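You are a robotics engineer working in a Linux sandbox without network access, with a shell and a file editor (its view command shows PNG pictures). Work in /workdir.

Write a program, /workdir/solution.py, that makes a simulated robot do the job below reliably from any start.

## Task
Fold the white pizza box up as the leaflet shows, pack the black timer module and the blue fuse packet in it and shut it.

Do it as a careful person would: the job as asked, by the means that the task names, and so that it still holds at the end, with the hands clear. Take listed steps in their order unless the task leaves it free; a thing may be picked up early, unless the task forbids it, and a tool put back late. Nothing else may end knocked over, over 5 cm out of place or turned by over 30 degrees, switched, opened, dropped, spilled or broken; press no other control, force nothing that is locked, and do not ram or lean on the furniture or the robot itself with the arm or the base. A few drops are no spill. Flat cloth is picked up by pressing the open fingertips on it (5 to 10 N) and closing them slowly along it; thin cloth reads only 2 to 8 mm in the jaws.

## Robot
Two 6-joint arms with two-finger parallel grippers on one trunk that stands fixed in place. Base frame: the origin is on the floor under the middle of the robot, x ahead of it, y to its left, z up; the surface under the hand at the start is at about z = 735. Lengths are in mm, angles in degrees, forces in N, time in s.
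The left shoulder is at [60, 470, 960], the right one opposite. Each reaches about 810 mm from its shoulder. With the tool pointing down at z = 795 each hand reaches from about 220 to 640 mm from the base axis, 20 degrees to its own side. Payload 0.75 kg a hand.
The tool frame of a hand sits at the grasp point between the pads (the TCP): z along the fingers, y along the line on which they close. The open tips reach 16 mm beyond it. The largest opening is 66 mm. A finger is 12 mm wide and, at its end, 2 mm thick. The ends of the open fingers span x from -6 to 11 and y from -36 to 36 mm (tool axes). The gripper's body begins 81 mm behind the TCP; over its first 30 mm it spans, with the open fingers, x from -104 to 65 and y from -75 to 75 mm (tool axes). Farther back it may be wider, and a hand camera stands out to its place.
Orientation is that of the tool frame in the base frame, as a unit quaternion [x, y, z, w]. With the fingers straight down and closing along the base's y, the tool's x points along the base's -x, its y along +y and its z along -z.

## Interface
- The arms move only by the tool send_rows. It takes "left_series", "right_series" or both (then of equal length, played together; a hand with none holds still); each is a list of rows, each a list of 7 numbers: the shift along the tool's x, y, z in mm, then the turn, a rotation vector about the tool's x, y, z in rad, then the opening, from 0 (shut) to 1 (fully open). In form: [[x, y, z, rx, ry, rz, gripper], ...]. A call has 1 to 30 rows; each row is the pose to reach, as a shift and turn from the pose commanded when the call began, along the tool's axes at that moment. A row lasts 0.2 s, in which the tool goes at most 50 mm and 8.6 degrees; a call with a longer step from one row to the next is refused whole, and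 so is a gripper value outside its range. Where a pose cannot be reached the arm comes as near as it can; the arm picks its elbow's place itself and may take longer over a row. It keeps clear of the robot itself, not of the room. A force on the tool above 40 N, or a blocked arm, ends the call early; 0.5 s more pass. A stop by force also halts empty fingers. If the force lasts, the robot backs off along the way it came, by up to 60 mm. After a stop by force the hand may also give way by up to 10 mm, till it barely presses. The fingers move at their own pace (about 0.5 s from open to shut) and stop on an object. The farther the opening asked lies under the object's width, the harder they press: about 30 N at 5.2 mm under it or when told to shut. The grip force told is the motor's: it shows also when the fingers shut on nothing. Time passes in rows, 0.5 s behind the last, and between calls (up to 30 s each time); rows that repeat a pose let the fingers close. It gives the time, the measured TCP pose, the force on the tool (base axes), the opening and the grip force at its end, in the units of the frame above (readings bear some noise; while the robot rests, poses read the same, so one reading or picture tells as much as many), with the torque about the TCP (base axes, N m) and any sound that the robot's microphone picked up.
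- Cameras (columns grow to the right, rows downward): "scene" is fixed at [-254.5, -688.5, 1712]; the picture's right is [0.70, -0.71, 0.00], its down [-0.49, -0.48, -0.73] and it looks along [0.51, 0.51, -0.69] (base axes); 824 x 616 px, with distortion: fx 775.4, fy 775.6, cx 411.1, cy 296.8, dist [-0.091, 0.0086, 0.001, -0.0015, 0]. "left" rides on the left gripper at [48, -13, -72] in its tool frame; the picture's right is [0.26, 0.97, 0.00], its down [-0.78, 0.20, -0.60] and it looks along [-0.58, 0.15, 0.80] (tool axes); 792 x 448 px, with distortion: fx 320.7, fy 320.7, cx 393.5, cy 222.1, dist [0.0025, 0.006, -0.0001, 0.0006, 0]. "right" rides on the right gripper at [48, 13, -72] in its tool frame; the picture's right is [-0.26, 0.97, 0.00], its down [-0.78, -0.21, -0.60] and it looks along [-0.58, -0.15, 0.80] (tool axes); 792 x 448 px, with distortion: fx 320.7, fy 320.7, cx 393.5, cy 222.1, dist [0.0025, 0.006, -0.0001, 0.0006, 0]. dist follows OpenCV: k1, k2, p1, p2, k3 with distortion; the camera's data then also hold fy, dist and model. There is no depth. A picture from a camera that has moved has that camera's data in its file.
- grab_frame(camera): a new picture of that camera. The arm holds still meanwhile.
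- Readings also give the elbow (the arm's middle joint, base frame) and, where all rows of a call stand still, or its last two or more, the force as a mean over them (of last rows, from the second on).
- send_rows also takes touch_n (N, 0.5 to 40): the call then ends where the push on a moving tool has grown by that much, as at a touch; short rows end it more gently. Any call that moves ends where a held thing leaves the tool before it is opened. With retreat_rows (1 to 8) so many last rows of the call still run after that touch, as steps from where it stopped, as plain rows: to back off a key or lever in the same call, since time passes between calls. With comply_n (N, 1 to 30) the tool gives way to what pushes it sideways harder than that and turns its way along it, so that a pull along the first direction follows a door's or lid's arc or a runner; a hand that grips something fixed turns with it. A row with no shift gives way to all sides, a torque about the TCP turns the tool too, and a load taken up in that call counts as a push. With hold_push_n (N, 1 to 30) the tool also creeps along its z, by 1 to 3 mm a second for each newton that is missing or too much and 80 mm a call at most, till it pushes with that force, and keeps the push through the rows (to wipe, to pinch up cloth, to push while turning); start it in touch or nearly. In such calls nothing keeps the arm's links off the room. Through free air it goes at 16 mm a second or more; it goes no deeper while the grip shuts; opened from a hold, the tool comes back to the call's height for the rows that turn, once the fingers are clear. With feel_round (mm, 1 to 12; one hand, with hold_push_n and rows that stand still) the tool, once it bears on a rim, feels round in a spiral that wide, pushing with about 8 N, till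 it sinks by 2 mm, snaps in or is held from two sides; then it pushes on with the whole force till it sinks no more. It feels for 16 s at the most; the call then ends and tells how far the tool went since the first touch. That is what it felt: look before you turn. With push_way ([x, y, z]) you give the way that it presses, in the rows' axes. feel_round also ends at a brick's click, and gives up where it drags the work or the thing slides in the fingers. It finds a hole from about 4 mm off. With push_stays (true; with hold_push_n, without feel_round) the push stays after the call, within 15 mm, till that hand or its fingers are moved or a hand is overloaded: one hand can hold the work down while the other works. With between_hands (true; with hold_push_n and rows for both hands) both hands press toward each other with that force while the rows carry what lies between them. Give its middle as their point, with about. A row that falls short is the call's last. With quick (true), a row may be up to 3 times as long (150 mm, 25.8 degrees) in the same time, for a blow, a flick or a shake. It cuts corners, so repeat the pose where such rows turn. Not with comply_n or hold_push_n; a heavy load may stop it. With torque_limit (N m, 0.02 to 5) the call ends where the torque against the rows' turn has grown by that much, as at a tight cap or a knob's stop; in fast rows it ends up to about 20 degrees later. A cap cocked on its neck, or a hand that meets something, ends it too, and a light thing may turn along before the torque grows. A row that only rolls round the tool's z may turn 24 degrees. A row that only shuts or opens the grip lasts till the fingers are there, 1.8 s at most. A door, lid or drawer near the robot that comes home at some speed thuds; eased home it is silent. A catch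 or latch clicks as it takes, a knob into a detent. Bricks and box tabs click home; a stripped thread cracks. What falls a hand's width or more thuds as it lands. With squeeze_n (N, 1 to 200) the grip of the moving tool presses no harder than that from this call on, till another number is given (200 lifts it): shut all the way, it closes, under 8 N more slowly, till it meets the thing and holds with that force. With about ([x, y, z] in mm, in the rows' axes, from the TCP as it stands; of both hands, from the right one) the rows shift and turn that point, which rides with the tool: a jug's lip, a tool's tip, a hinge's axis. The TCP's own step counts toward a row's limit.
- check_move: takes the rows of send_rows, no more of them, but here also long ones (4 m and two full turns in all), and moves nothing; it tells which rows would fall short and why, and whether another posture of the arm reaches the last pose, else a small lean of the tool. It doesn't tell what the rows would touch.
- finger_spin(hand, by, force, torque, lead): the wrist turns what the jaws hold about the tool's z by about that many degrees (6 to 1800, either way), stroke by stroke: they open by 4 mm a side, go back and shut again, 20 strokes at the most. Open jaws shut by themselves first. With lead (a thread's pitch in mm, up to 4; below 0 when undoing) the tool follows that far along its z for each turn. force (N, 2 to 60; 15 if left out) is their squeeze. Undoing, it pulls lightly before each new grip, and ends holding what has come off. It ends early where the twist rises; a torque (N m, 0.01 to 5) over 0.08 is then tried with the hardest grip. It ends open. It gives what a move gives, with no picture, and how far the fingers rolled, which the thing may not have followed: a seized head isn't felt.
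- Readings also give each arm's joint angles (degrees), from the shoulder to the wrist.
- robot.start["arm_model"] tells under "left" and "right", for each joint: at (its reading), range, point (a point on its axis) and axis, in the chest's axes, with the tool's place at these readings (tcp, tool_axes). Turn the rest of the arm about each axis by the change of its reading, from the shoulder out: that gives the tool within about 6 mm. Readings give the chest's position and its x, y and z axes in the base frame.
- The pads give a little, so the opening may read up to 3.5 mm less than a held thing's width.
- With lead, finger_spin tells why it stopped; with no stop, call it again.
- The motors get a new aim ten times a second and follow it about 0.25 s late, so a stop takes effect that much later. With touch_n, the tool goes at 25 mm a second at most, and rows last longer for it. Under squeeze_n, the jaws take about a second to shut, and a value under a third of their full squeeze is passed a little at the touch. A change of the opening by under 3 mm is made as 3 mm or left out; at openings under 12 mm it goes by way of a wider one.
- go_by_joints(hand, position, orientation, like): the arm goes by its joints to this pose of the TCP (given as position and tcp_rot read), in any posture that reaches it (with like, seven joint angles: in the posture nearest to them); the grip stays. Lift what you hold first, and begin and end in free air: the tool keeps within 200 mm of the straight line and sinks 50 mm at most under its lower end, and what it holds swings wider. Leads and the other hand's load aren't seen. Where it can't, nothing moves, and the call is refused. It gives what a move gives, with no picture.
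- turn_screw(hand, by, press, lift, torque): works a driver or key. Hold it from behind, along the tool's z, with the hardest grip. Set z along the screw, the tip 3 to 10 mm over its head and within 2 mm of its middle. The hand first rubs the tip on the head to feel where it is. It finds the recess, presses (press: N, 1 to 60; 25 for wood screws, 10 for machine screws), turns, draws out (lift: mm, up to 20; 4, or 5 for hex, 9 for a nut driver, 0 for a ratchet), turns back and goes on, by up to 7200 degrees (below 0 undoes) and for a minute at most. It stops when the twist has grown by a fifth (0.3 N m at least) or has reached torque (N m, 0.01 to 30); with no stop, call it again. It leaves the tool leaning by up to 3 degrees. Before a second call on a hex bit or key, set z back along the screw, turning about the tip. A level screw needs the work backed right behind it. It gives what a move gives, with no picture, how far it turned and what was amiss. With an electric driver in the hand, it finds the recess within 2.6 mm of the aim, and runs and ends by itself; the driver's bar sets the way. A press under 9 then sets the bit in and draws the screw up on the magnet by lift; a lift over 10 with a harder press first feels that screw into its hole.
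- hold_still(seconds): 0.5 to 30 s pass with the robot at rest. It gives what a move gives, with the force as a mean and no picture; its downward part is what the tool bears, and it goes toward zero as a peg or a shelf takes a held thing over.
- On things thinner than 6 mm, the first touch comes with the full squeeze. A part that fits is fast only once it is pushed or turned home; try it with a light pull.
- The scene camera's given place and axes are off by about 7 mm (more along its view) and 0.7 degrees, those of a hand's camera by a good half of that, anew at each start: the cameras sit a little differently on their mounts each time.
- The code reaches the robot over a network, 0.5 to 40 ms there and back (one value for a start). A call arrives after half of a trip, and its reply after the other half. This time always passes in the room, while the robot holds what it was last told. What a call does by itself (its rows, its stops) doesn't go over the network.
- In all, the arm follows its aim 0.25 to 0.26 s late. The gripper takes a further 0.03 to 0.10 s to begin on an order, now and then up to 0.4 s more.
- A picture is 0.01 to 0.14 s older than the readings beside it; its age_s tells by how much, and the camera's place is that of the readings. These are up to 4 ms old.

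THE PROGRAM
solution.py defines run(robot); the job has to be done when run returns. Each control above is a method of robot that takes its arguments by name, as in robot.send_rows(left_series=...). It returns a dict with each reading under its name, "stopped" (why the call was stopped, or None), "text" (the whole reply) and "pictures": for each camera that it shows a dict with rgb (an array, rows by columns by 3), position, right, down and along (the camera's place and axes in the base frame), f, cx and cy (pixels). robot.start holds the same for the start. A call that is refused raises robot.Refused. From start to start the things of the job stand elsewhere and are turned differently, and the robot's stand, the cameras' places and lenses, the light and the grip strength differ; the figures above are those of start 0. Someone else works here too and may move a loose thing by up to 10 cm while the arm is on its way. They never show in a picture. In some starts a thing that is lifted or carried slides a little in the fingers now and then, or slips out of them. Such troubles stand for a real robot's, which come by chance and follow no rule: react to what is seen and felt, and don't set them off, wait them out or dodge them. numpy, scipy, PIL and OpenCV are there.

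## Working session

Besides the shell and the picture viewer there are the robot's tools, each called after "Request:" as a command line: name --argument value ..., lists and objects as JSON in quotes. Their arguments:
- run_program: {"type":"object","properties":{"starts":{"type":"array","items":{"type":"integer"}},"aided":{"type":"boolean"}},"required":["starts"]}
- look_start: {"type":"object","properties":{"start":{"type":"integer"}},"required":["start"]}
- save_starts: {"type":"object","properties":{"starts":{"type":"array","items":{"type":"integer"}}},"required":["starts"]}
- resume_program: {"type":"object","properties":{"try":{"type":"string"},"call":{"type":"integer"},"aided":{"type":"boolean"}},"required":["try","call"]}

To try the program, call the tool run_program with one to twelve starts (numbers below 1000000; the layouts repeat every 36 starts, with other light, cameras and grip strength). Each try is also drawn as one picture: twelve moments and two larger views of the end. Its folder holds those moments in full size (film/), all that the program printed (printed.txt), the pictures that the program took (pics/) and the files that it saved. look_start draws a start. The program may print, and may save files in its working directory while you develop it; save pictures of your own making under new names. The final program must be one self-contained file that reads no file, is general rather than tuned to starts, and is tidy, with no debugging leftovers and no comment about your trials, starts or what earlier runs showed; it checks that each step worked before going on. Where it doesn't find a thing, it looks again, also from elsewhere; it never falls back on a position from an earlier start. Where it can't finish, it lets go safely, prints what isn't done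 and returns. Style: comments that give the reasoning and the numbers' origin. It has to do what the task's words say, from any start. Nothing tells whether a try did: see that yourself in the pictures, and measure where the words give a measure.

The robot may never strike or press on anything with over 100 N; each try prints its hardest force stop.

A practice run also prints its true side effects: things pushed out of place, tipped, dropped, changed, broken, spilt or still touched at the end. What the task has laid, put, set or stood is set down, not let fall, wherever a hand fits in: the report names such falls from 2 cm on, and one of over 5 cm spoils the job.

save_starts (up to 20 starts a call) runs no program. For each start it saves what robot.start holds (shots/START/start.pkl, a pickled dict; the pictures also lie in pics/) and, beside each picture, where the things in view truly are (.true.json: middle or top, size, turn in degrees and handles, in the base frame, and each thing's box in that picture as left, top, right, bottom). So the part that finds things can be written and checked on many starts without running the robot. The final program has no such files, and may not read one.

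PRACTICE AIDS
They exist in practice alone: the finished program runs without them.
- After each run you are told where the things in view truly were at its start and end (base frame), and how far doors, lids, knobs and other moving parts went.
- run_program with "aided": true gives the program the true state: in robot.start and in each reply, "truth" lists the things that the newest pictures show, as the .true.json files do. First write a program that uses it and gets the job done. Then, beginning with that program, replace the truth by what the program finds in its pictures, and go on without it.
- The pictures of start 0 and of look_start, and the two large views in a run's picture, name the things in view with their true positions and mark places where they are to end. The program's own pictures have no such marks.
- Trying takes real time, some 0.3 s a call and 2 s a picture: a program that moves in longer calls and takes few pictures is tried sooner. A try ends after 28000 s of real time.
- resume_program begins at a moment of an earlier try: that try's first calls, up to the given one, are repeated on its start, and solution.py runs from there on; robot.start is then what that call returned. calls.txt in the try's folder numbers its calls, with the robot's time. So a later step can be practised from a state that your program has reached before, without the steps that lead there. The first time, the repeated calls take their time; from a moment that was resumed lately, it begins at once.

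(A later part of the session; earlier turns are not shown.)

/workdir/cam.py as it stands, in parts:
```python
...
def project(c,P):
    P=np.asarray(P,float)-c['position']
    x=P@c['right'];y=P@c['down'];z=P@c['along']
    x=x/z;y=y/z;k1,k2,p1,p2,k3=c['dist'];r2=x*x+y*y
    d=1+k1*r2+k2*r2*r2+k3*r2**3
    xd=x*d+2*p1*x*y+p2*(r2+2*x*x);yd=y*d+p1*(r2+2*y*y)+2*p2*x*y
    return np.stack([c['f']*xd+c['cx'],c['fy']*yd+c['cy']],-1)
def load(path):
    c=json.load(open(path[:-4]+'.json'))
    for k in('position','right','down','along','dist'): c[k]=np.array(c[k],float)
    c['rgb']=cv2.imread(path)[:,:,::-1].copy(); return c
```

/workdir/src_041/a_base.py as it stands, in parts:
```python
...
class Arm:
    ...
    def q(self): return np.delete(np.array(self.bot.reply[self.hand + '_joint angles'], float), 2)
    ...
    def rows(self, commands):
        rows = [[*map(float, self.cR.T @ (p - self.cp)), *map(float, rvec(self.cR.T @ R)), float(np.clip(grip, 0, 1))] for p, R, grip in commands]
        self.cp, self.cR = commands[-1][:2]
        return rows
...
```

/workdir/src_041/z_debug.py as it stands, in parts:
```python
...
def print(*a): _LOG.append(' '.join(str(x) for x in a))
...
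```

```bash
cd /workdir && cat cam.py top.py && python3 - <<'E'
import json,glob
for s in range(36):
    T={}
    for f in glob.glob(f'shots/{s}/pics/*.true.json'):
        for e in json.load(open(f))['things']: T[e['name']]=e
    if s==0:
        for n in T:
            if 'pizza box ' not in n or 'inside' in n: print({k:v for k,v in T[n].items() if k!='box'})
    f=lambda n:(f"{T[n]['centre'][0]:4.0f} {T[n]['centre'][1]:4.0f} {T[n].get('yaw',0):4.0f}" if n in T else '      -       ')
    print(f'{s:2d}',' | '.join(f(n) for n in('white pizza box','box leaflet','small goods board','black timer module','blue fuse packet')),[n for n in T if 'pizza' not in n and n not in('box leaflet','small goods board','black timer module','blue fuse packet','yellow towel','blue t-shirt')])
E
```

```text
import numpy as np,cv2,json,pickle
def project(c,P):
    P=np.asarray(P,float)-c['position']
    x=P@c['right'];y=P@c['down'];z=P@c['along']
    x=x/z;y=y/z;k1,k2,p1,p2,k3=c['dist'];r2=x*x+y*y
    d=1+k1*r2+k2*r2*r2+k3*r2**3
    xd=x*d+2*p1*x*y+p2*(r2+2*x*x);yd=y*d+p1*(r2+2*y*y)+2*p2*x*y
    return np.stack([c['f']*xd+c['cx'],c['fy']*yd+c['cy']],-1)
def load(path):
    c=json.load(open(path[:-4]+'.json'))
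    for k in('position','right','down','along','dist'): c[k]=np.array(c[k],float)
    c['rgb']=cv2.imread(path)[:,:,::-1].copy(); return c
import numpy as np,cv2,pickle,sys
tiles=[]
ids=[int(a) for a in sys.argv[1:]]
for s in ids:
    st=pickle.load(open(f'shots/{s}/start.pkl','rb'));c=st['pictures']['scene']
    k=2.6
    xs=np.arange(850,100,-k);ys=np.arange(520,-520,-k)
    Xg,Yg=np.meshgrid(xs,ys,indexing='ij');P=np.stack([Xg,Yg,0*Xg+736],-1).reshape(-1,3)-c['position']
    Q=P@np.array([c['right'],c['down'],c['along']]).T
    K=np.array([[c['f'],0,c['cx']],[0,c['fy'],c['cy']],[0,0,1.]])
    uv=cv2.projectPoints(Q,np.zeros(3),np.zeros(3),K,np.array(c['dist'],float))[0].reshape(*Xg.shape,2).astype('f4')
    im=cv2.remap(c['rgb'][...,::-1].copy(),uv[...,0],uv[...,1],1)
    for x in range(200,900,100): cv2.line(im,(0,int((850-x)/k)),(8 if x not in(200,600) else 400,int((850-x)/k)),(0,255,255),1)
    cv2.line(im,(int(520/k),0),(int(520/k),400),(0,255,255),1)
    cv2.putText(im,str(s),(3,14),0,.55,(0,0,255),2);tiles.append(im)
while len(tiles)%4: tiles.append(tiles[0]*0)
cv2.imwrite('tmp/m.png',np.vstack([np.hstack(tiles[i:i+4]) for i in range(0,len(tiles),4)]))
{'name': 'white pizza box', 'centre': [403.0, -40.0, 736.0], 'size': [183.0, 123.0, 3.0], 'yaw': -6.0, 'tilt': 0, 'foot_top_z': [735.0, 738.0]}
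{'name': 'black timer module', 'centre': [387.0, -299.0, 752.0], 'size': [66.0, 40.0, 17.0], 'yaw': -108.0, 'tilt': 0, 'foot_top_z': [744.0, 761.0]}
{'name': 'white pizza box inside', 'top': [403.0, -38.0, 738.0], 'size': [156.0, 86.0], 'yaw': -6.0}
{'name': 'small goods board', 'centre': [345.0, -284.0, 739.0], 'size': [140.0, 200.0, 9.0], 'yaw': -108.0, 'tilt': 0, 'foot_top_z': [735.0, 744.0]}
{'name': 'yellow towel', 'centre': [559.0, -437.0, 759.0], 'corners': [[599.0, -322.0, 742.0], [489.0, -370.0, 749.0], [542.0, -580.0, 753.0], [591.0, -587.0, 748.0]], 'top_z': 811.0, 'own_corners': [[577.0, -353.0, 738.0], [633.0, -443.0, 740.0], [591.0, -587.0, 748.0], [582.0, -372.0, 775.0]], 'lies_open': 0.24}
 0  403  -40   -6 |       -        |  345 -284 -108 |  387 -299 -108 |       -        []
 1  453   61  -22 |       -        |  386 -229  -93 |  431 -232  -93 |  351 -227  -93 []
 2  464   36    9 |       -        |  439 -232  -95 |  484 -236  -95 |  404 -229  -95 []
 3  380    7   -6 |       -        |  447 -268 -174 |  451 -313 -174 |  443 -233 -174 []
 4  447   57  179 |       -        |  398 -286   92 |  353 -288   92 |  433 -285   92 []
 5  389    1   -2 |       -        |  425 -241  -94 |  470 -244  -94 |  390 -239  -94 []
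 6  422   74  -35 |       -        |  431 -287  161 |  417 -329  161 |  442 -254  161 []
 7  406   50   15 |       -        |  449 -225  -84 |  494 -220  -84 |  414 -229  -84 []
 8  438   47   -2 |       -        |  456 -236   80 |  412 -228   80 |  490 -242   80 []
 9  462   38  -18 |       -        |  382 -292  -18 |  396 -249  -18 |  371 -325  -18 []
10  377  115  -13 |       -        |  360 -264  -32 |  384 -226  -32 |  342 -294  -32 []
11  392   81  -24 |       -        |  407 -295   34 |  382 -258   34 |  427 -324   34 []
12  469   44  -21 |       -        |  456 -259  136 |  424 -291  136 |  480 -234  136 []
13  461    6   14 |       -        |  340 -259   64 |  300 -239   64 |  372 -274   64 []
14  445   81   12 |       -        |  381 -291  169 |  373 -335  169 |  387 -257  169 []
15  442   26   -2 |       -        |  490 -236  -88 |  535 -235  -88 |  455 -238  -88 []
16  471   52  -25 |       -        |  411 -229   95 |  366 -232   95 |  446 -226   95 []
17  475   30   -2 |       -        |  531 -270  -19 |  545 -227  -19 |  519 -303  -19 []
18  337   38  -23 |       -        |  353 -299  -33 |  378 -262  -33 |  334 -329  -33 []
19  473   16   -1 |       -        |  473 -217  -96 |  518 -222  -96 |  439 -213  -96 []
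20  474  -34   16 |       -        |  383 -284   18 |  369 -241   18 |  394 -317   18 []
21  441  102   33 |       -        |       -        |  383 -293  153 |  420 -222  153 []
22  461   88  -13 |       -        |  451 -257  -48 |  484 -227  -48 |  425 -281  -48 []
23  312   29   -6 |       -        |  326 -263  109 |  283 -278  109 |  359 -251  109 []
24  410   40  -12 |       -        |  367 -278  -50 |  401 -249  -50 |  340 -301  -50 []
25  427   66    5 |       -        |  429 -282  161 |  414 -325  161 |  440 -249  161 []
26  444   46   22 |       -        |  381 -227 -100 |  426 -235 -100 |  347 -221 -100 []
27  411   18    1 |       -        |       -        |  358 -266 -113 |  285 -234 -113 []
28  387  120  168 |       -        |       -        |  369 -216    6 |  378 -296    6 []
29  463   22   -4 |       -        |  464 -274  148 |  440 -312  148 |  483 -244  148 []
30  446   -4   38 |       -        |  374 -259  153 |  353 -299  153 |  390 -228  153 []
31  384  119  -26 |       -        |  335 -241 -175 |  339 -286 -175 |  333 -206 -175 []
32  398   32   19 |       -        |       -        |  391 -266  103 |  469 -247  103 []
33  401   39   -3 |       -        |  421 -284 -172 |  427 -329 -172 |  416 -250 -172 []
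34  447   37   -2 |       -        |       -        |  436 -314 -176 |  431 -235 -176 []
35  453    4    4 |       -        |  363 -241   78 |  319 -232   78 |  397 -248   78 []
```

```bash
cd /workdir && python3 top.py 17 19 23 31 4 28 9 13 12 15 20 10 && echo ok
```

```text
ok
```

View /workdir/tmp/m.png

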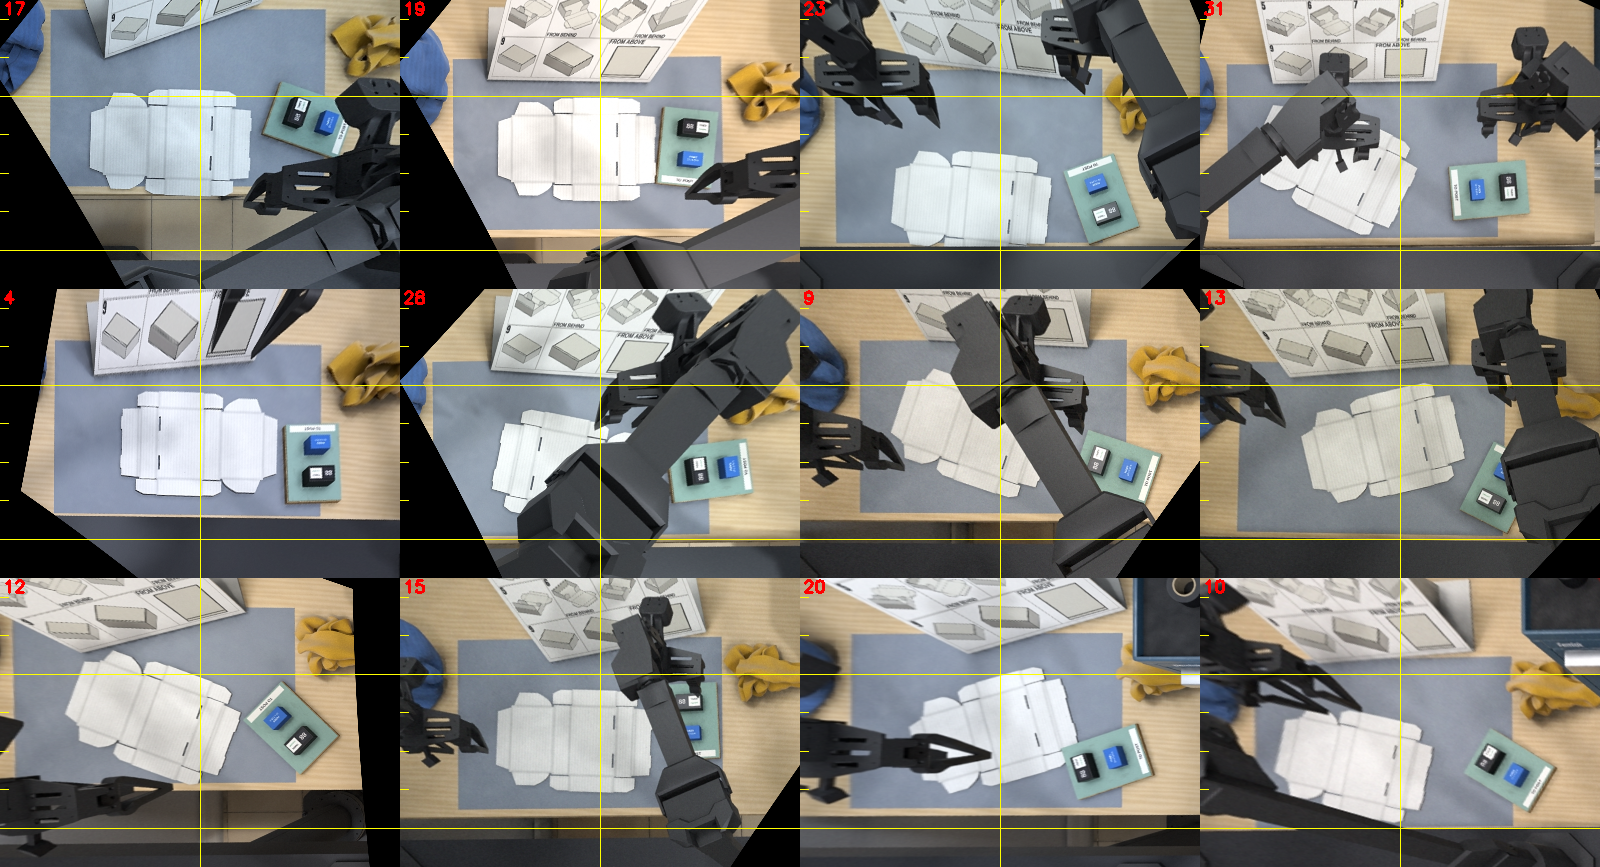

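```bash
cd /workdir && ls runs/041*/pics/*.png | xargs -n1 basename | tr '\n' ' '; python3 - <<'E'
import cv2,numpy as np,glob
def crop(f,x0,y0,w,h,k):
    im=cv2.imread(f)[y0:y0+h,x0:x0+w];return cv2.resize(im,None,fx=k,fy=k,interpolation=cv2.INTER_CUBIC)
P='runs/041_start33/pics/'
fs=sorted(glob.glob(P+'*scene.png'))
a=crop(P+'363_scene.png',330,215,264,200,3); b=crop(fs[-1],330,215,264,200,3)
ls=sorted(glob.glob(P+'*left.png'))+sorted(glob.glob(P+'*right.png'))
c=cv2.imread(P+'379_left.png') if glob.glob(P+'379_left.png') else cv2.imread(ls[3]); d=cv2.imread(sorted(glob.glob(P+'*right.png'))[3])
cv2.imwrite('tmp/m.png',np.vstack([np.hstack([a,b]),np.hstack([c,d])]))
E
cat fit1.py | head -50
```

```text
344_scene.png 347_left.png 348_scene.png 349_right.png 350_scene.png 352_scene.png 354_right.png 355_scene.png 360_right.png 361_scene.png 366_right.png 367_scene.png 369_right.png 370_scene.png 374_right.png 375_scene.png 380_right.png 381_scene.png 384_left.png 385_scene.png 388_left.png 389_scene.png 392_left.png 393_scene.png 396_right.png 397_scene.png 403_right.png 404_scene.png 407_right.png 408_scene.png 410_scene.png 412_left.png 413_scene.png 416_left.png 417_scene.png 419_left.png 420_scene.png 422_left.png 423_scene.png 426_left.png 427_scene.png 429_scene.png 435_right.png 436_scene.png 438_left.png 439_scene.png 441_left.png 442_scene.png 444_left.png 445_scene.png 448_left.png 449_scene.png 454_right.png 455_scene.png 457_right.png 458_scene.png 460_right.png 461_scene.png 463_right.png 464_scene.png 466_right.png 467_scene.png 469_right.png 470_scene.png 472_right.png 473_scene.png 475_left.png 476_scene.png 478_left.png 479_scene.png 481_left.png 482_scene.png 484_left.png 485_scene.png 488_left.png 489_scene.png 491_left.png 492_scene.png 495_left.png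 496_scene.png import fit0
from fit0 import *
from idk import chain,IDX
V.update(a=(70.8,252.2),b=(82.3,217.7),c=(87.9,217.7),d=(87.9,210.8),e=(121.9,197.3),f=(121.9,149.5),g=(116.3,137.9),g2=(109.3,126.3),h=(100.6,116.2),i=(94,111.5),j=(91.45,104.9),k=(91.45,61.5),l=(94.5,58.7),m=(94.5,108.4),n=(122.5,108.4),o=(132.3,88.5),p=(132.3,58.7),q=(134.3,58.7),r=(134.3,-58.7),s=(132.2,-58.7),t=(132.2,-94),u=(122.3,-114.1),v=(94.5,-114.1),w=(94.5,-58.7),x=(92.8,-65),y=(92.8,-105.5),z=(88.9,-105.5),A=(85.4,-152.3),B=(68,-152.3),C=(67,-155.3),D=(34,-155.3),E=(33,-152.3),F=(31.9,-52.8),G=(68.5,-52.8),H=(68.5,-57.45),I=(31.9,-57.45),O=(0,252.2),P=(0,-152.3))
fit0.S=S=samples()
out={}
for s in(0,33):
    P=np.load('true_poses.npy')[s]
    rec=[r for r in pickle.load(open(f'runs/008_start{s}/rec.pkl','rb'))]
    G=[(r,rec[i-1],rec[i-2]) for i,r in enumerate(rec) if r['kind'][0]=='grab' and r['kind'][1]!='scene']
    files=[f for f in sorted(glob.glob(f'runs/008_start{s}/pics/*t.png')) if '/000_' not in f]
    for f,(r,r1,r2) in zip(files,G):
        h=r['kind'][1];c=load(f);g=c['rgb'].astype(float).mean(2);g=gaussian_filter(g*205/np.percentile(g,97),0.5)
        best=None
        A=np.array([c['right'],c['down'],c['along']])
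        prev=[o for o in out.get((s,h),[])]
        inits=[np.zeros(6)]+[np.r_[0,0,0,np.radians(4)*v] for v in np.r_[A[:2],-A[:2]]]
        for x in inits:
            for rng in(25,18,12,8,5,3):
                ok,m,n=find(moved(c,x),g,P,rng)
                if ok.sum()<20: break
                fun=lambda x:np.r_[((project(moved(c,x),world(P,S[ok,:2]))-m[ok])*n[ok]).sum(1),x[:3]/10,x[3:]*10]
                rr=least_squares(fun,x,loss='cauchy',f_scale=rng/5,x_scale=[1,1,1,.005,.005,.005],max_nfev=15);x=rr.x
            else:
                sc=(abs(rr.fun)<0.6).sum()
                if best is None or sc>best[0]: best=(sc,x,np.median(abs(rr.fun)),rr.jac,ok.sum())
                if np.median(abs(rr.fun))<0.25 and sc>150: break
        if best is None: continue
        cc=moved(c,best[1])
        out.setdefault((s,h),[]).append(dict(f=f,q=np.array(r['r'][h+'_joint angles']),pose=pose_of(r['r'],h),cmd=r['cmd'][h],qprev=np.array(r2['r'][h+'_joint angles']),cam0={k:c[k] for k in c if k!='rgb'},cam={k:cc[k] for k in cc if k!='rgb'},x=best[1],sc=best[0],med=best[2],H=best[3].T@best[3]))
    for h in('left','right'): print(s,h,[(int(o['sc']),round(float(o['med']),2)) for o in out[s,h]])
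pickle.dump(out,open('tmp/fit1.pkl','wb'))[ WARN:0@0.008] global loadsave.cpp:275 findDecoder imread_('runs/041_start33/pics/363_scene.png'): can't open/read file: check file path/integrity
Traceback (most recent call last):
  File "<stdin>", line 6, in <module>
  File "<stdin>", line 3, in crop
TypeError: 'NoneType' object is not subscriptable
```

View /workdir/tmp/m.png

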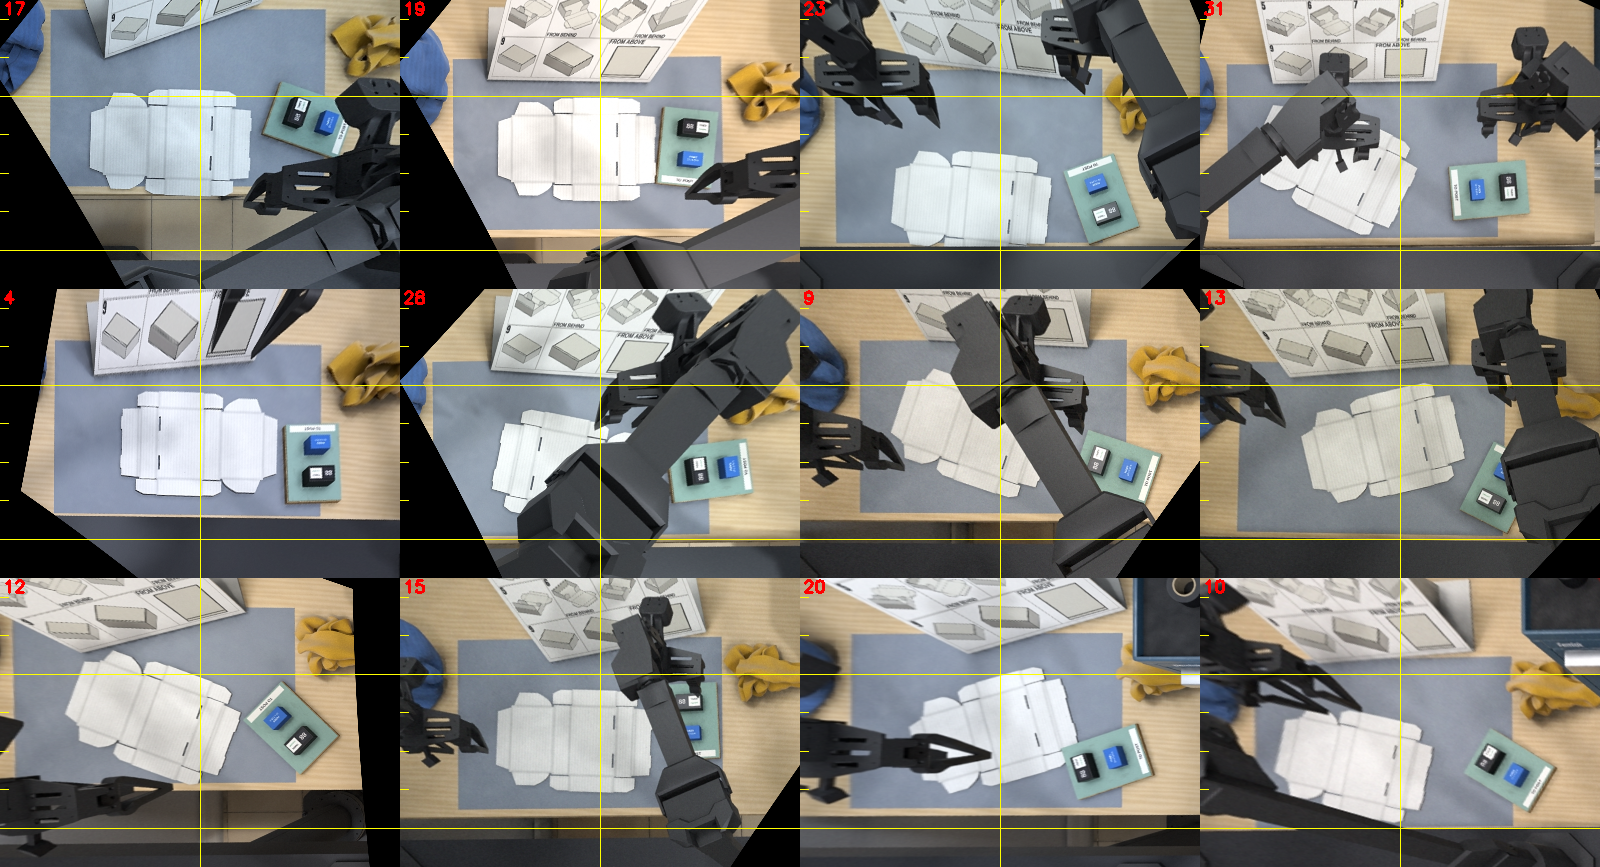

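```bash
cd /workdir && rm tmp/m.png; python3 - <<'E'
import cv2,numpy as np,glob
def crop(f,x0,y0,w,h,k):
    im=cv2.imread(f)[y0:y0+h,x0:x0+w];return cv2.resize(im,None,fx=k,fy=k,interpolation=cv2.INTER_CUBIC)
P='runs/041_start33/pics/'
a=crop(P+'410_scene.png',300,215,264,200,3); b=crop(P+'429_scene.png',300,215,264,200,3)
c=cv2.imread(P+'426_left.png'); d=cv2.imread(P+'407_right.png')
cv2.imwrite('tmp/m.png',np.vstack([np.hstack([a,b]),np.hstack([c,d])]))
E
sed -n '/^def find/,/^def /p' fit0.py
```

```text
def find(c,g,P,rng,off=0):
    uv=S[:,:2]+S[:,2:4]*np.reshape(off,(-1,1))
    q=project(c,world(P,uv));q2=project(c,world(P,uv+S[:,2:4]*0.1));tq=project(c,world(P,uv+S[:,[3,2]]*[-.1,.1]))-q
    n=np.stack([tq[:,1],-tq[:,0]],-1);n/=np.linalg.norm(n,axis=1)[:,None];n*=np.sign(((q2-q)*n).sum(1))[:,None]
    t=np.arange(-rng-2,rng+2.01,0.25);pts=q[:,None]+n[:,None]*t[None,:,None]
    pr=map_coordinates(g,[pts[...,1],pts[...,0]],order=1,cval=np.nan)
    gr=pr[:,:-8]-pr[:,8:];tt=t[4:-4]
    ok=np.isfinite(gr).all(1);gr=np.nan_to_num(gr)
    sc=gr*(pr[:,:-8]>130)
    k=np.nan_to_num(sc).argmax(1);i=np.arange(len(k))
    ok&=(sc[i,k]>25)&(k>0)&(k<len(tt)-1)
    far=pr[i,np.minimum(k+8+12,len(t)-1)]
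    fing=map_coordinates(gaussian_filter((g<45)*1.,3),[q[:,1],q[:,0]],order=1)>0.35
    ok&=~fing
    ok&=((world(P,uv)-c['position'])@c['along'])>30
    return ok,q+n*tt[k][:,None],n
P=np.load('true_poses.npy')[0]
if __name__=='__main__':
  files=[f for f in sorted(glob.glob('runs/005_start0/pics/*.png')) if 3<=int(f.split('/')[-1][:3])<=18]+[f'runs/004_start0/pics/0{k}_left.png' for k in('05','08','10')]+['runs/005_start0/pics/028_right.png']
  cams=[load(f) for f in files];G=[gaussian_filter(c['rgb'].astype(float).mean(2),0.5) for c in cams]
  xs=[np.zeros(6) for c in cams]
  for ci,(c,g) in enumerate(zip(cams,G)):
    for rng in(25,20,14,8,5,3):
        ok,m,n=find(moved(c,xs[ci]),g,P,rng)
        f=lambda x:np.r_[((project(moved(c,x),world(P,S[ok,:2]))-m[ok])*n[ok]).sum(1),x[:3]/10,x[3:]*10]
        r=least_squares(f,xs[ci],loss='cauchy',f_scale=rng/4,x_scale=[1,1,1,.005,.005,.005]);xs[ci]=r.x
    print(files[ci][-14:],ok.sum(),xs[ci][:3],np.degrees(xs[ci][3:]),np.median(abs(r.fun)).round(2))
  ek=S[:,4].astype(int);off=np.zeros((len(E),2))
  offs=lambda o:o[ek,0]*(1-S[:,5])+o[ek,1]*S[:,5]
  for it in range(3):
    M=[find(moved(c,x),g,P,3,offs(off)) for c,x,g in zip(cams,xs,G)]
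    def f(z):
        o=z[:2*len(E)].reshape(-1,2);uv=S[:,:2]+S[:,2:4]*offs(o)[:,None];W=world(P,uv);res=[o.ravel()*0.3]
        for i,(c,(ok,m,n)) in enumerate(zip(cams,M)):
            res.append(((project(moved(c,z[2*len(E)+6*i:][:6]),W[ok])-m[ok])*n[ok]).sum(1))
        return np.concatenate(res)
    r=least_squares(f,np.r_[off.ravel(),np.ravel(xs)],loss='soft_l1',f_scale=0.4,x_scale='jac',max_nfev=12)
    off=r.x[:2*len(E)].reshape(-1,2);xs=r.x[2*len(E):].reshape(-1,6);print('res',np.median(abs(r.fun)))
  for (a,b),o in zip(E,off):
    A,Bq=np.array(V[a],float),np.array(V[b],float);d=unit(Bq-A);n=np.array([-d[1],d[0]]);print(a,b,A+n*o[0],Bq+n*o[1])
  ims=[]
  for fn,c,x in zip(files,cams,xs):
    print(fn[-14:],x[:3],np.degrees(x[3:]))
  pickle.dump((files,xs),open('tmp/fit0.pkl','wb'))
  def rect(i,u0,u1,v0,v1,k=6):
    u,v=np.meshgrid(np.arange(u0,u1,1/k),np.arange(v1,v0,-1/k));q=project(moved(cams[i],xs[i]),world(P,np.c_[u.ravel(),v.ravel()])).astype(np.float32).reshape(*u.shape,2)
    im=cv2.remap(cams[i]['rgb'],q[...,0],q[...,1],cv2.INTER_CUBIC)
    for s in S[:,:2]+S[:,2:4]*offs(off)[:,None]: cv2.circle(im,(int((s[0]-u0)*k),int((v1-s[1])*k)),1,(255,0,0),-1)
    return im
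  cv2.imwrite('tmp/a.png',np.hstack([rect(2,-145,-45,100,260),rect(3,-145,-45,20,180),rect(6,-145,-25,-170,-10)])[:,:,::-1])
```

View /workdir/tmp/m.png

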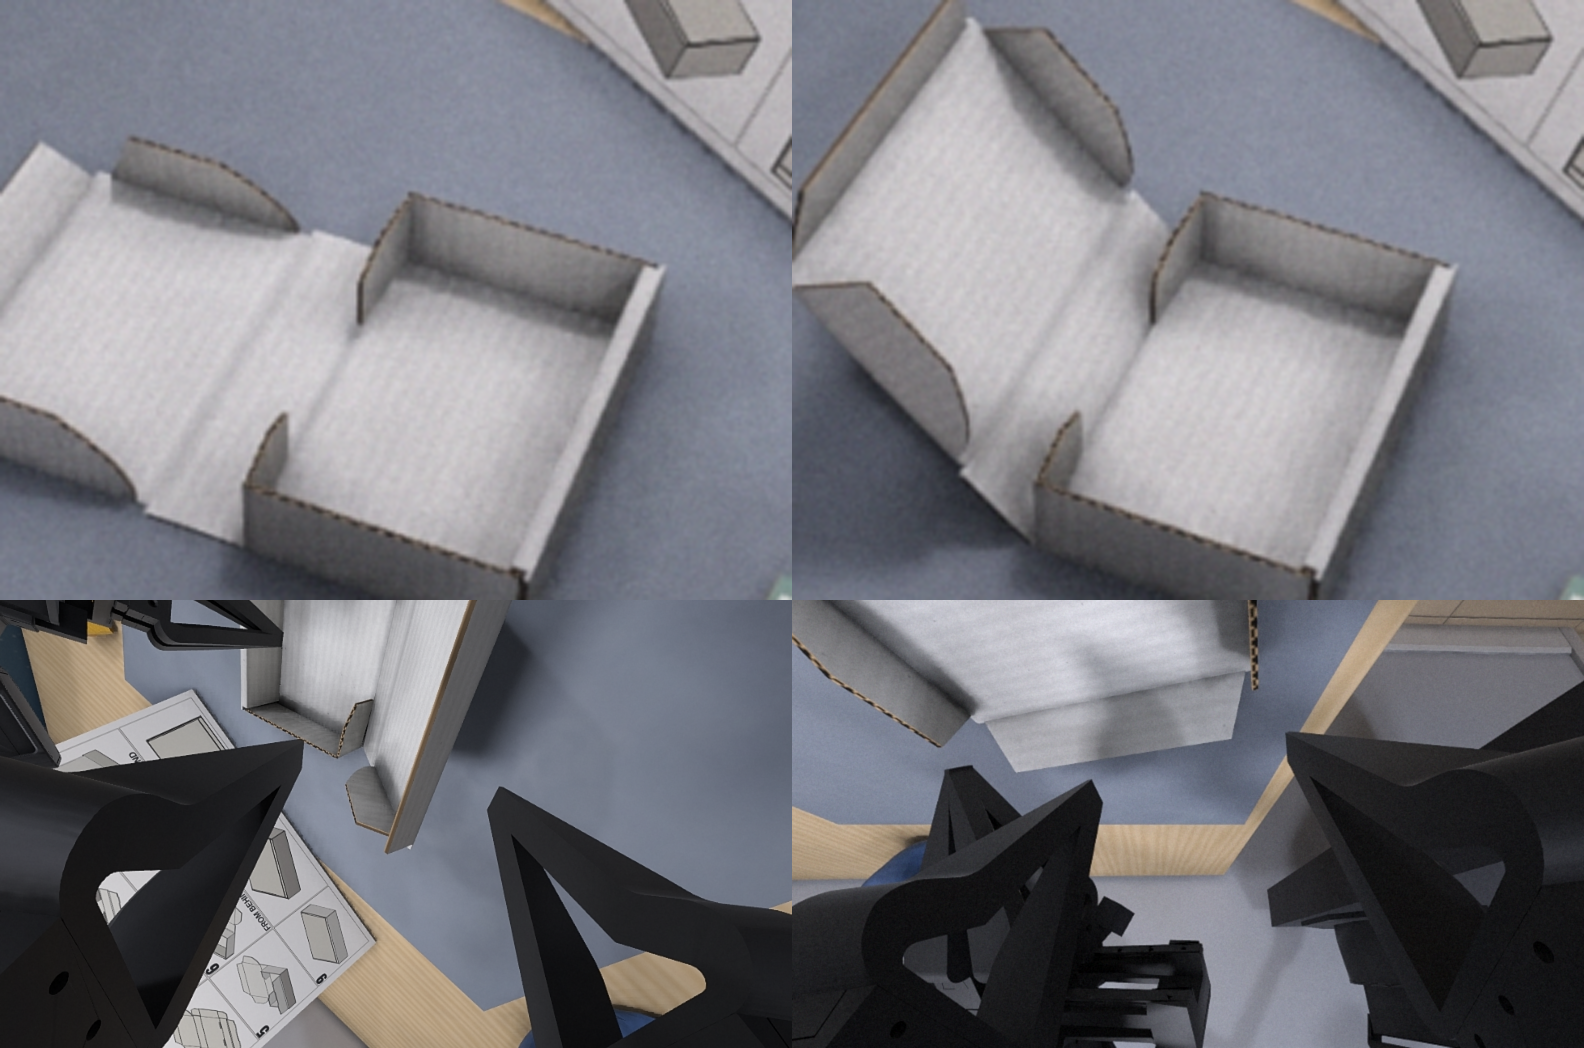

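```bash
cd /workdir && python3 - <<'E'
import pickle,numpy as np,cv2
from cam import project
np.set_printoptions(precision=1,suppress=True,linewidth=220)
P=np.load('true_poses.npy');rows=[];S=[]
for s in range(36):
    st=pickle.load(open(f'shots/{s}/start.pkl','rb'));c=dict(st['pictures']['scene'])
    for k in('position','right','down','along','dist'): c[k]=np.array(c[k],float)
    im=c['rgb'].astype(float);a=np.radians(P[s][2]);R=np.array([[np.cos(a),-np.sin(a)],[np.sin(a),np.cos(a)]])
    def col(pts):
        w=np.array(pts)@R.T+P[s][:2];q=project(c,np.c_[w,np.full(len(w),736)]).astype(int);v=im[q[:,1].clip(0,im.shape[0]-1),q[:,0].clip(0,im.shape[1]-1)];return v[np.argsort(v.sum(1))[int(len(v)*.7)]]
    card=col([(u,v) for u in range(-60,61,20) for v in range(0,200,20)]);mat=col([(u,v) for u in range(-60,61,10) for v in (275,285)] if abs(P[s][2])<90 else [(u,-200) for u in range(-60,61,10)])
    print(s,c['position'].round(),round(c['f']),c['rgb'].shape[:2],card,mat,project(c,np.array([[230,-250,735.],[400,-380,735],[250,350,735]])).round().ravel()) if s<36 else 0
    rows.append([*st['left_position'],*st['right_position'],st['pictures']['left']['f'],*st['chest position']]);S.append(st['pictures']['left']['rgb'].shape)
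r=np.array(rows);print(r.min(0));print(r.max(0));print(set(S))
E
```

```text
0 [-254. -688. 1712.] 775 (616, 824) [208. 216. 218.] [123. 135. 153.] [431. 471. 570. 454. 210. 275.]
1 [ 132. -653. 1907.] 775 (616, 824) [214. 219. 222.] [116. 122. 134.] [334. 485. 471. 501. 200. 218.]
2 [  348. -1022.  1575.] 775 (616, 824) [210. 208. 208.] [121. 127. 139.] [282. 462. 407. 528. 305. 242.]
3 [  -70. -1283.  1699.] 775 (616, 824) [213. 216. 213.] [115. 123. 135.] [351. 422. 465. 444. 281. 266.]
4 [-212.  380. 1315.] 662 (616, 824) [228. 232. 244.] [131. 142. 165.] [567. 385. 540. 306. 141. 611.]
5 [ 316. -778. 1326.] 674 (616, 824) [238. 234. 230.] [143. 149. 160.] [250. 503. 422. 581. 267. 249.]
6 [ 197. -929. 1729.] 775 (616, 824) [243. 245. 247.] [75. 75. 83.] [306. 451. 439. 496. 261. 209.]
7 [  80. -410. 1517.] 733 (616, 824) [216. 223. 219.] [113. 124. 134.] [444. 632. 652. 641. 215. 267.]
8 [ 120. -964. 1595.] 775 (616, 824) [219. 216. 206.] [61. 60. 61.] [275. 490. 425. 519. 200. 264.]
9 [ 109. -506. 1562.] 680 (616, 824) [225. 219. 208.] [123. 129. 135.] [372. 517. 546. 523. 187. 219.]
10 [ -122. -1323.  1704.] 775 (616, 824) [238. 236. 233.] [201. 174. 136.] [379. 422. 489. 443. 307. 274.]
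11 [  -6. -407. 1549.] 750 (616, 824) [220. 230. 231.] [124. 139. 152.] [459. 579. 647. 549. 161. 278.]
12 [ 449. -765. 1389.] 733 (616, 824) [222. 221. 216.] [226. 223. 219.] [247. 469. 387. 584. 341. 200.]
13 [  -3. -465. 1575.] 661 (616, 824) [212. 212. 201.] [118. 123. 130.] [429. 496. 588. 480. 197. 240.]
14 [   27. -1203.  2016.] 775 (616, 824) [211. 212. 217.] [127. 133. 146.] [340. 414. 441. 439. 280. 235.]
15 [  90. -621. 1842.] 775 (616, 824) [209. 212. 210.] [109. 119. 130.] [348. 513. 494. 521. 187. 243.]
16 [  33. -412. 1570.] 738 (616, 824) [224. 215. 204.] [112. 112. 116.] [435. 582. 620. 556. 156. 278.]
17 [ 192.  467. 1520.] 663 (616, 824) [197. 214. 222.] [121. 139. 161.] [627. 307. 557. 218. 420. 676.]
18 [  -4. -393. 1570.] 645 (616, 824) [230. 221. 211.] [132. 135. 142.] [451. 481. 605. 453. 189. 233.]
19 [ 176.  509. 1476.] 659 (616, 824) [248. 243. 238.] [159. 164. 175.] [610. 296. 536. 215. 420. 665.]
20 [  410. -1152.  1497.] 775 (616, 824) [220. 225. 230.] [128. 140. 156.] [278. 421. 391. 481. 321. 239.]
21 [ 119.  -49. 1716.] 684 (616, 824) [225. 216. 212.] [133. 133. 143.] [558. 451. 646. 342. 145. 403.]
22 [ -49. -536. 1842.] 775 (616, 824) [216. 216. 219.] [119. 124. 138.] [432. 551. 577. 544. 226. 295.]
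23 [ -37. -382. 1570.] 624 (616, 824) [230. 239. 241.] [132. 146. 161.] [477. 479. 625. 455. 226. 238.]
24 [ 227. -762. 1423.] 764 (616, 824) [213. 206. 196.] [119. 121. 127.] [302. 473. 488. 543. 267. 180.]
25 [   2. -898. 2238.] 775 (616, 824) [228. 220. 212.] [122. 124. 131.] [357. 418. 458. 432. 255. 220.]
26 [  62. -962. 1535.] 775 (616, 824) [244. 248. 234.] [146. 149. 149.] [296. 473. 452. 498. 206. 256.]
27 [ 182.  -84. 1697.] 534 (616, 824) [229. 225. 225.] [139. 144. 157.] [508. 399. 600. 329. 199. 291.]
28 [ 132.  521. 1480.] 705 (616, 824) [242. 249. 247.] [149. 163. 179.] [586. 260. 511. 177. 383. 635.]
29 [ 240. -522. 1617.] 775 (616, 824) [234. 231. 224.] [141. 150. 161.] [278. 532. 467. 552. 113. 177.]
30 [ 386. -762. 1411.] 735 (616, 824) [176. 180. 178.] [26. 27. 28.] [309. 460. 454. 575. 382. 186.]
31 [  66.   99. 1752.] 696 (616, 824) [240. 239. 239.] [142. 150. 161.] [571. 335. 587. 212. 196. 498.]
32 [-308. -518. 1719.] 775 (616, 824) [255. 255. 255.] [168. 178. 188.] [484. 504. 618. 469. 207. 319.]
33 [ -63. -368. 1472.] 735 (616, 824) [202. 198. 203.] [112. 116. 133.] [500. 593. 688. 543. 149. 313.]
34 [ 296. -759. 1415.] 775 (616, 824) [205. 201. 198.] [119. 125. 135.] [226. 493. 415. 565. 209. 188.]
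35 [ 147. -120. 1712.] 610 (616, 824) [200. 194. 180.] [68. 65. 63.] [497. 402. 581. 305. 132. 354.]
[ 274.1   20.4  960.4  318.2 -397.8  972.2  320.7   -0.2   -0.2  959.8]
[ 402.   157.2 1068.5  463.3 -140.1 1065.6  320.7    0.1    0.2  960.2]
{(448, 792, 3)}
```

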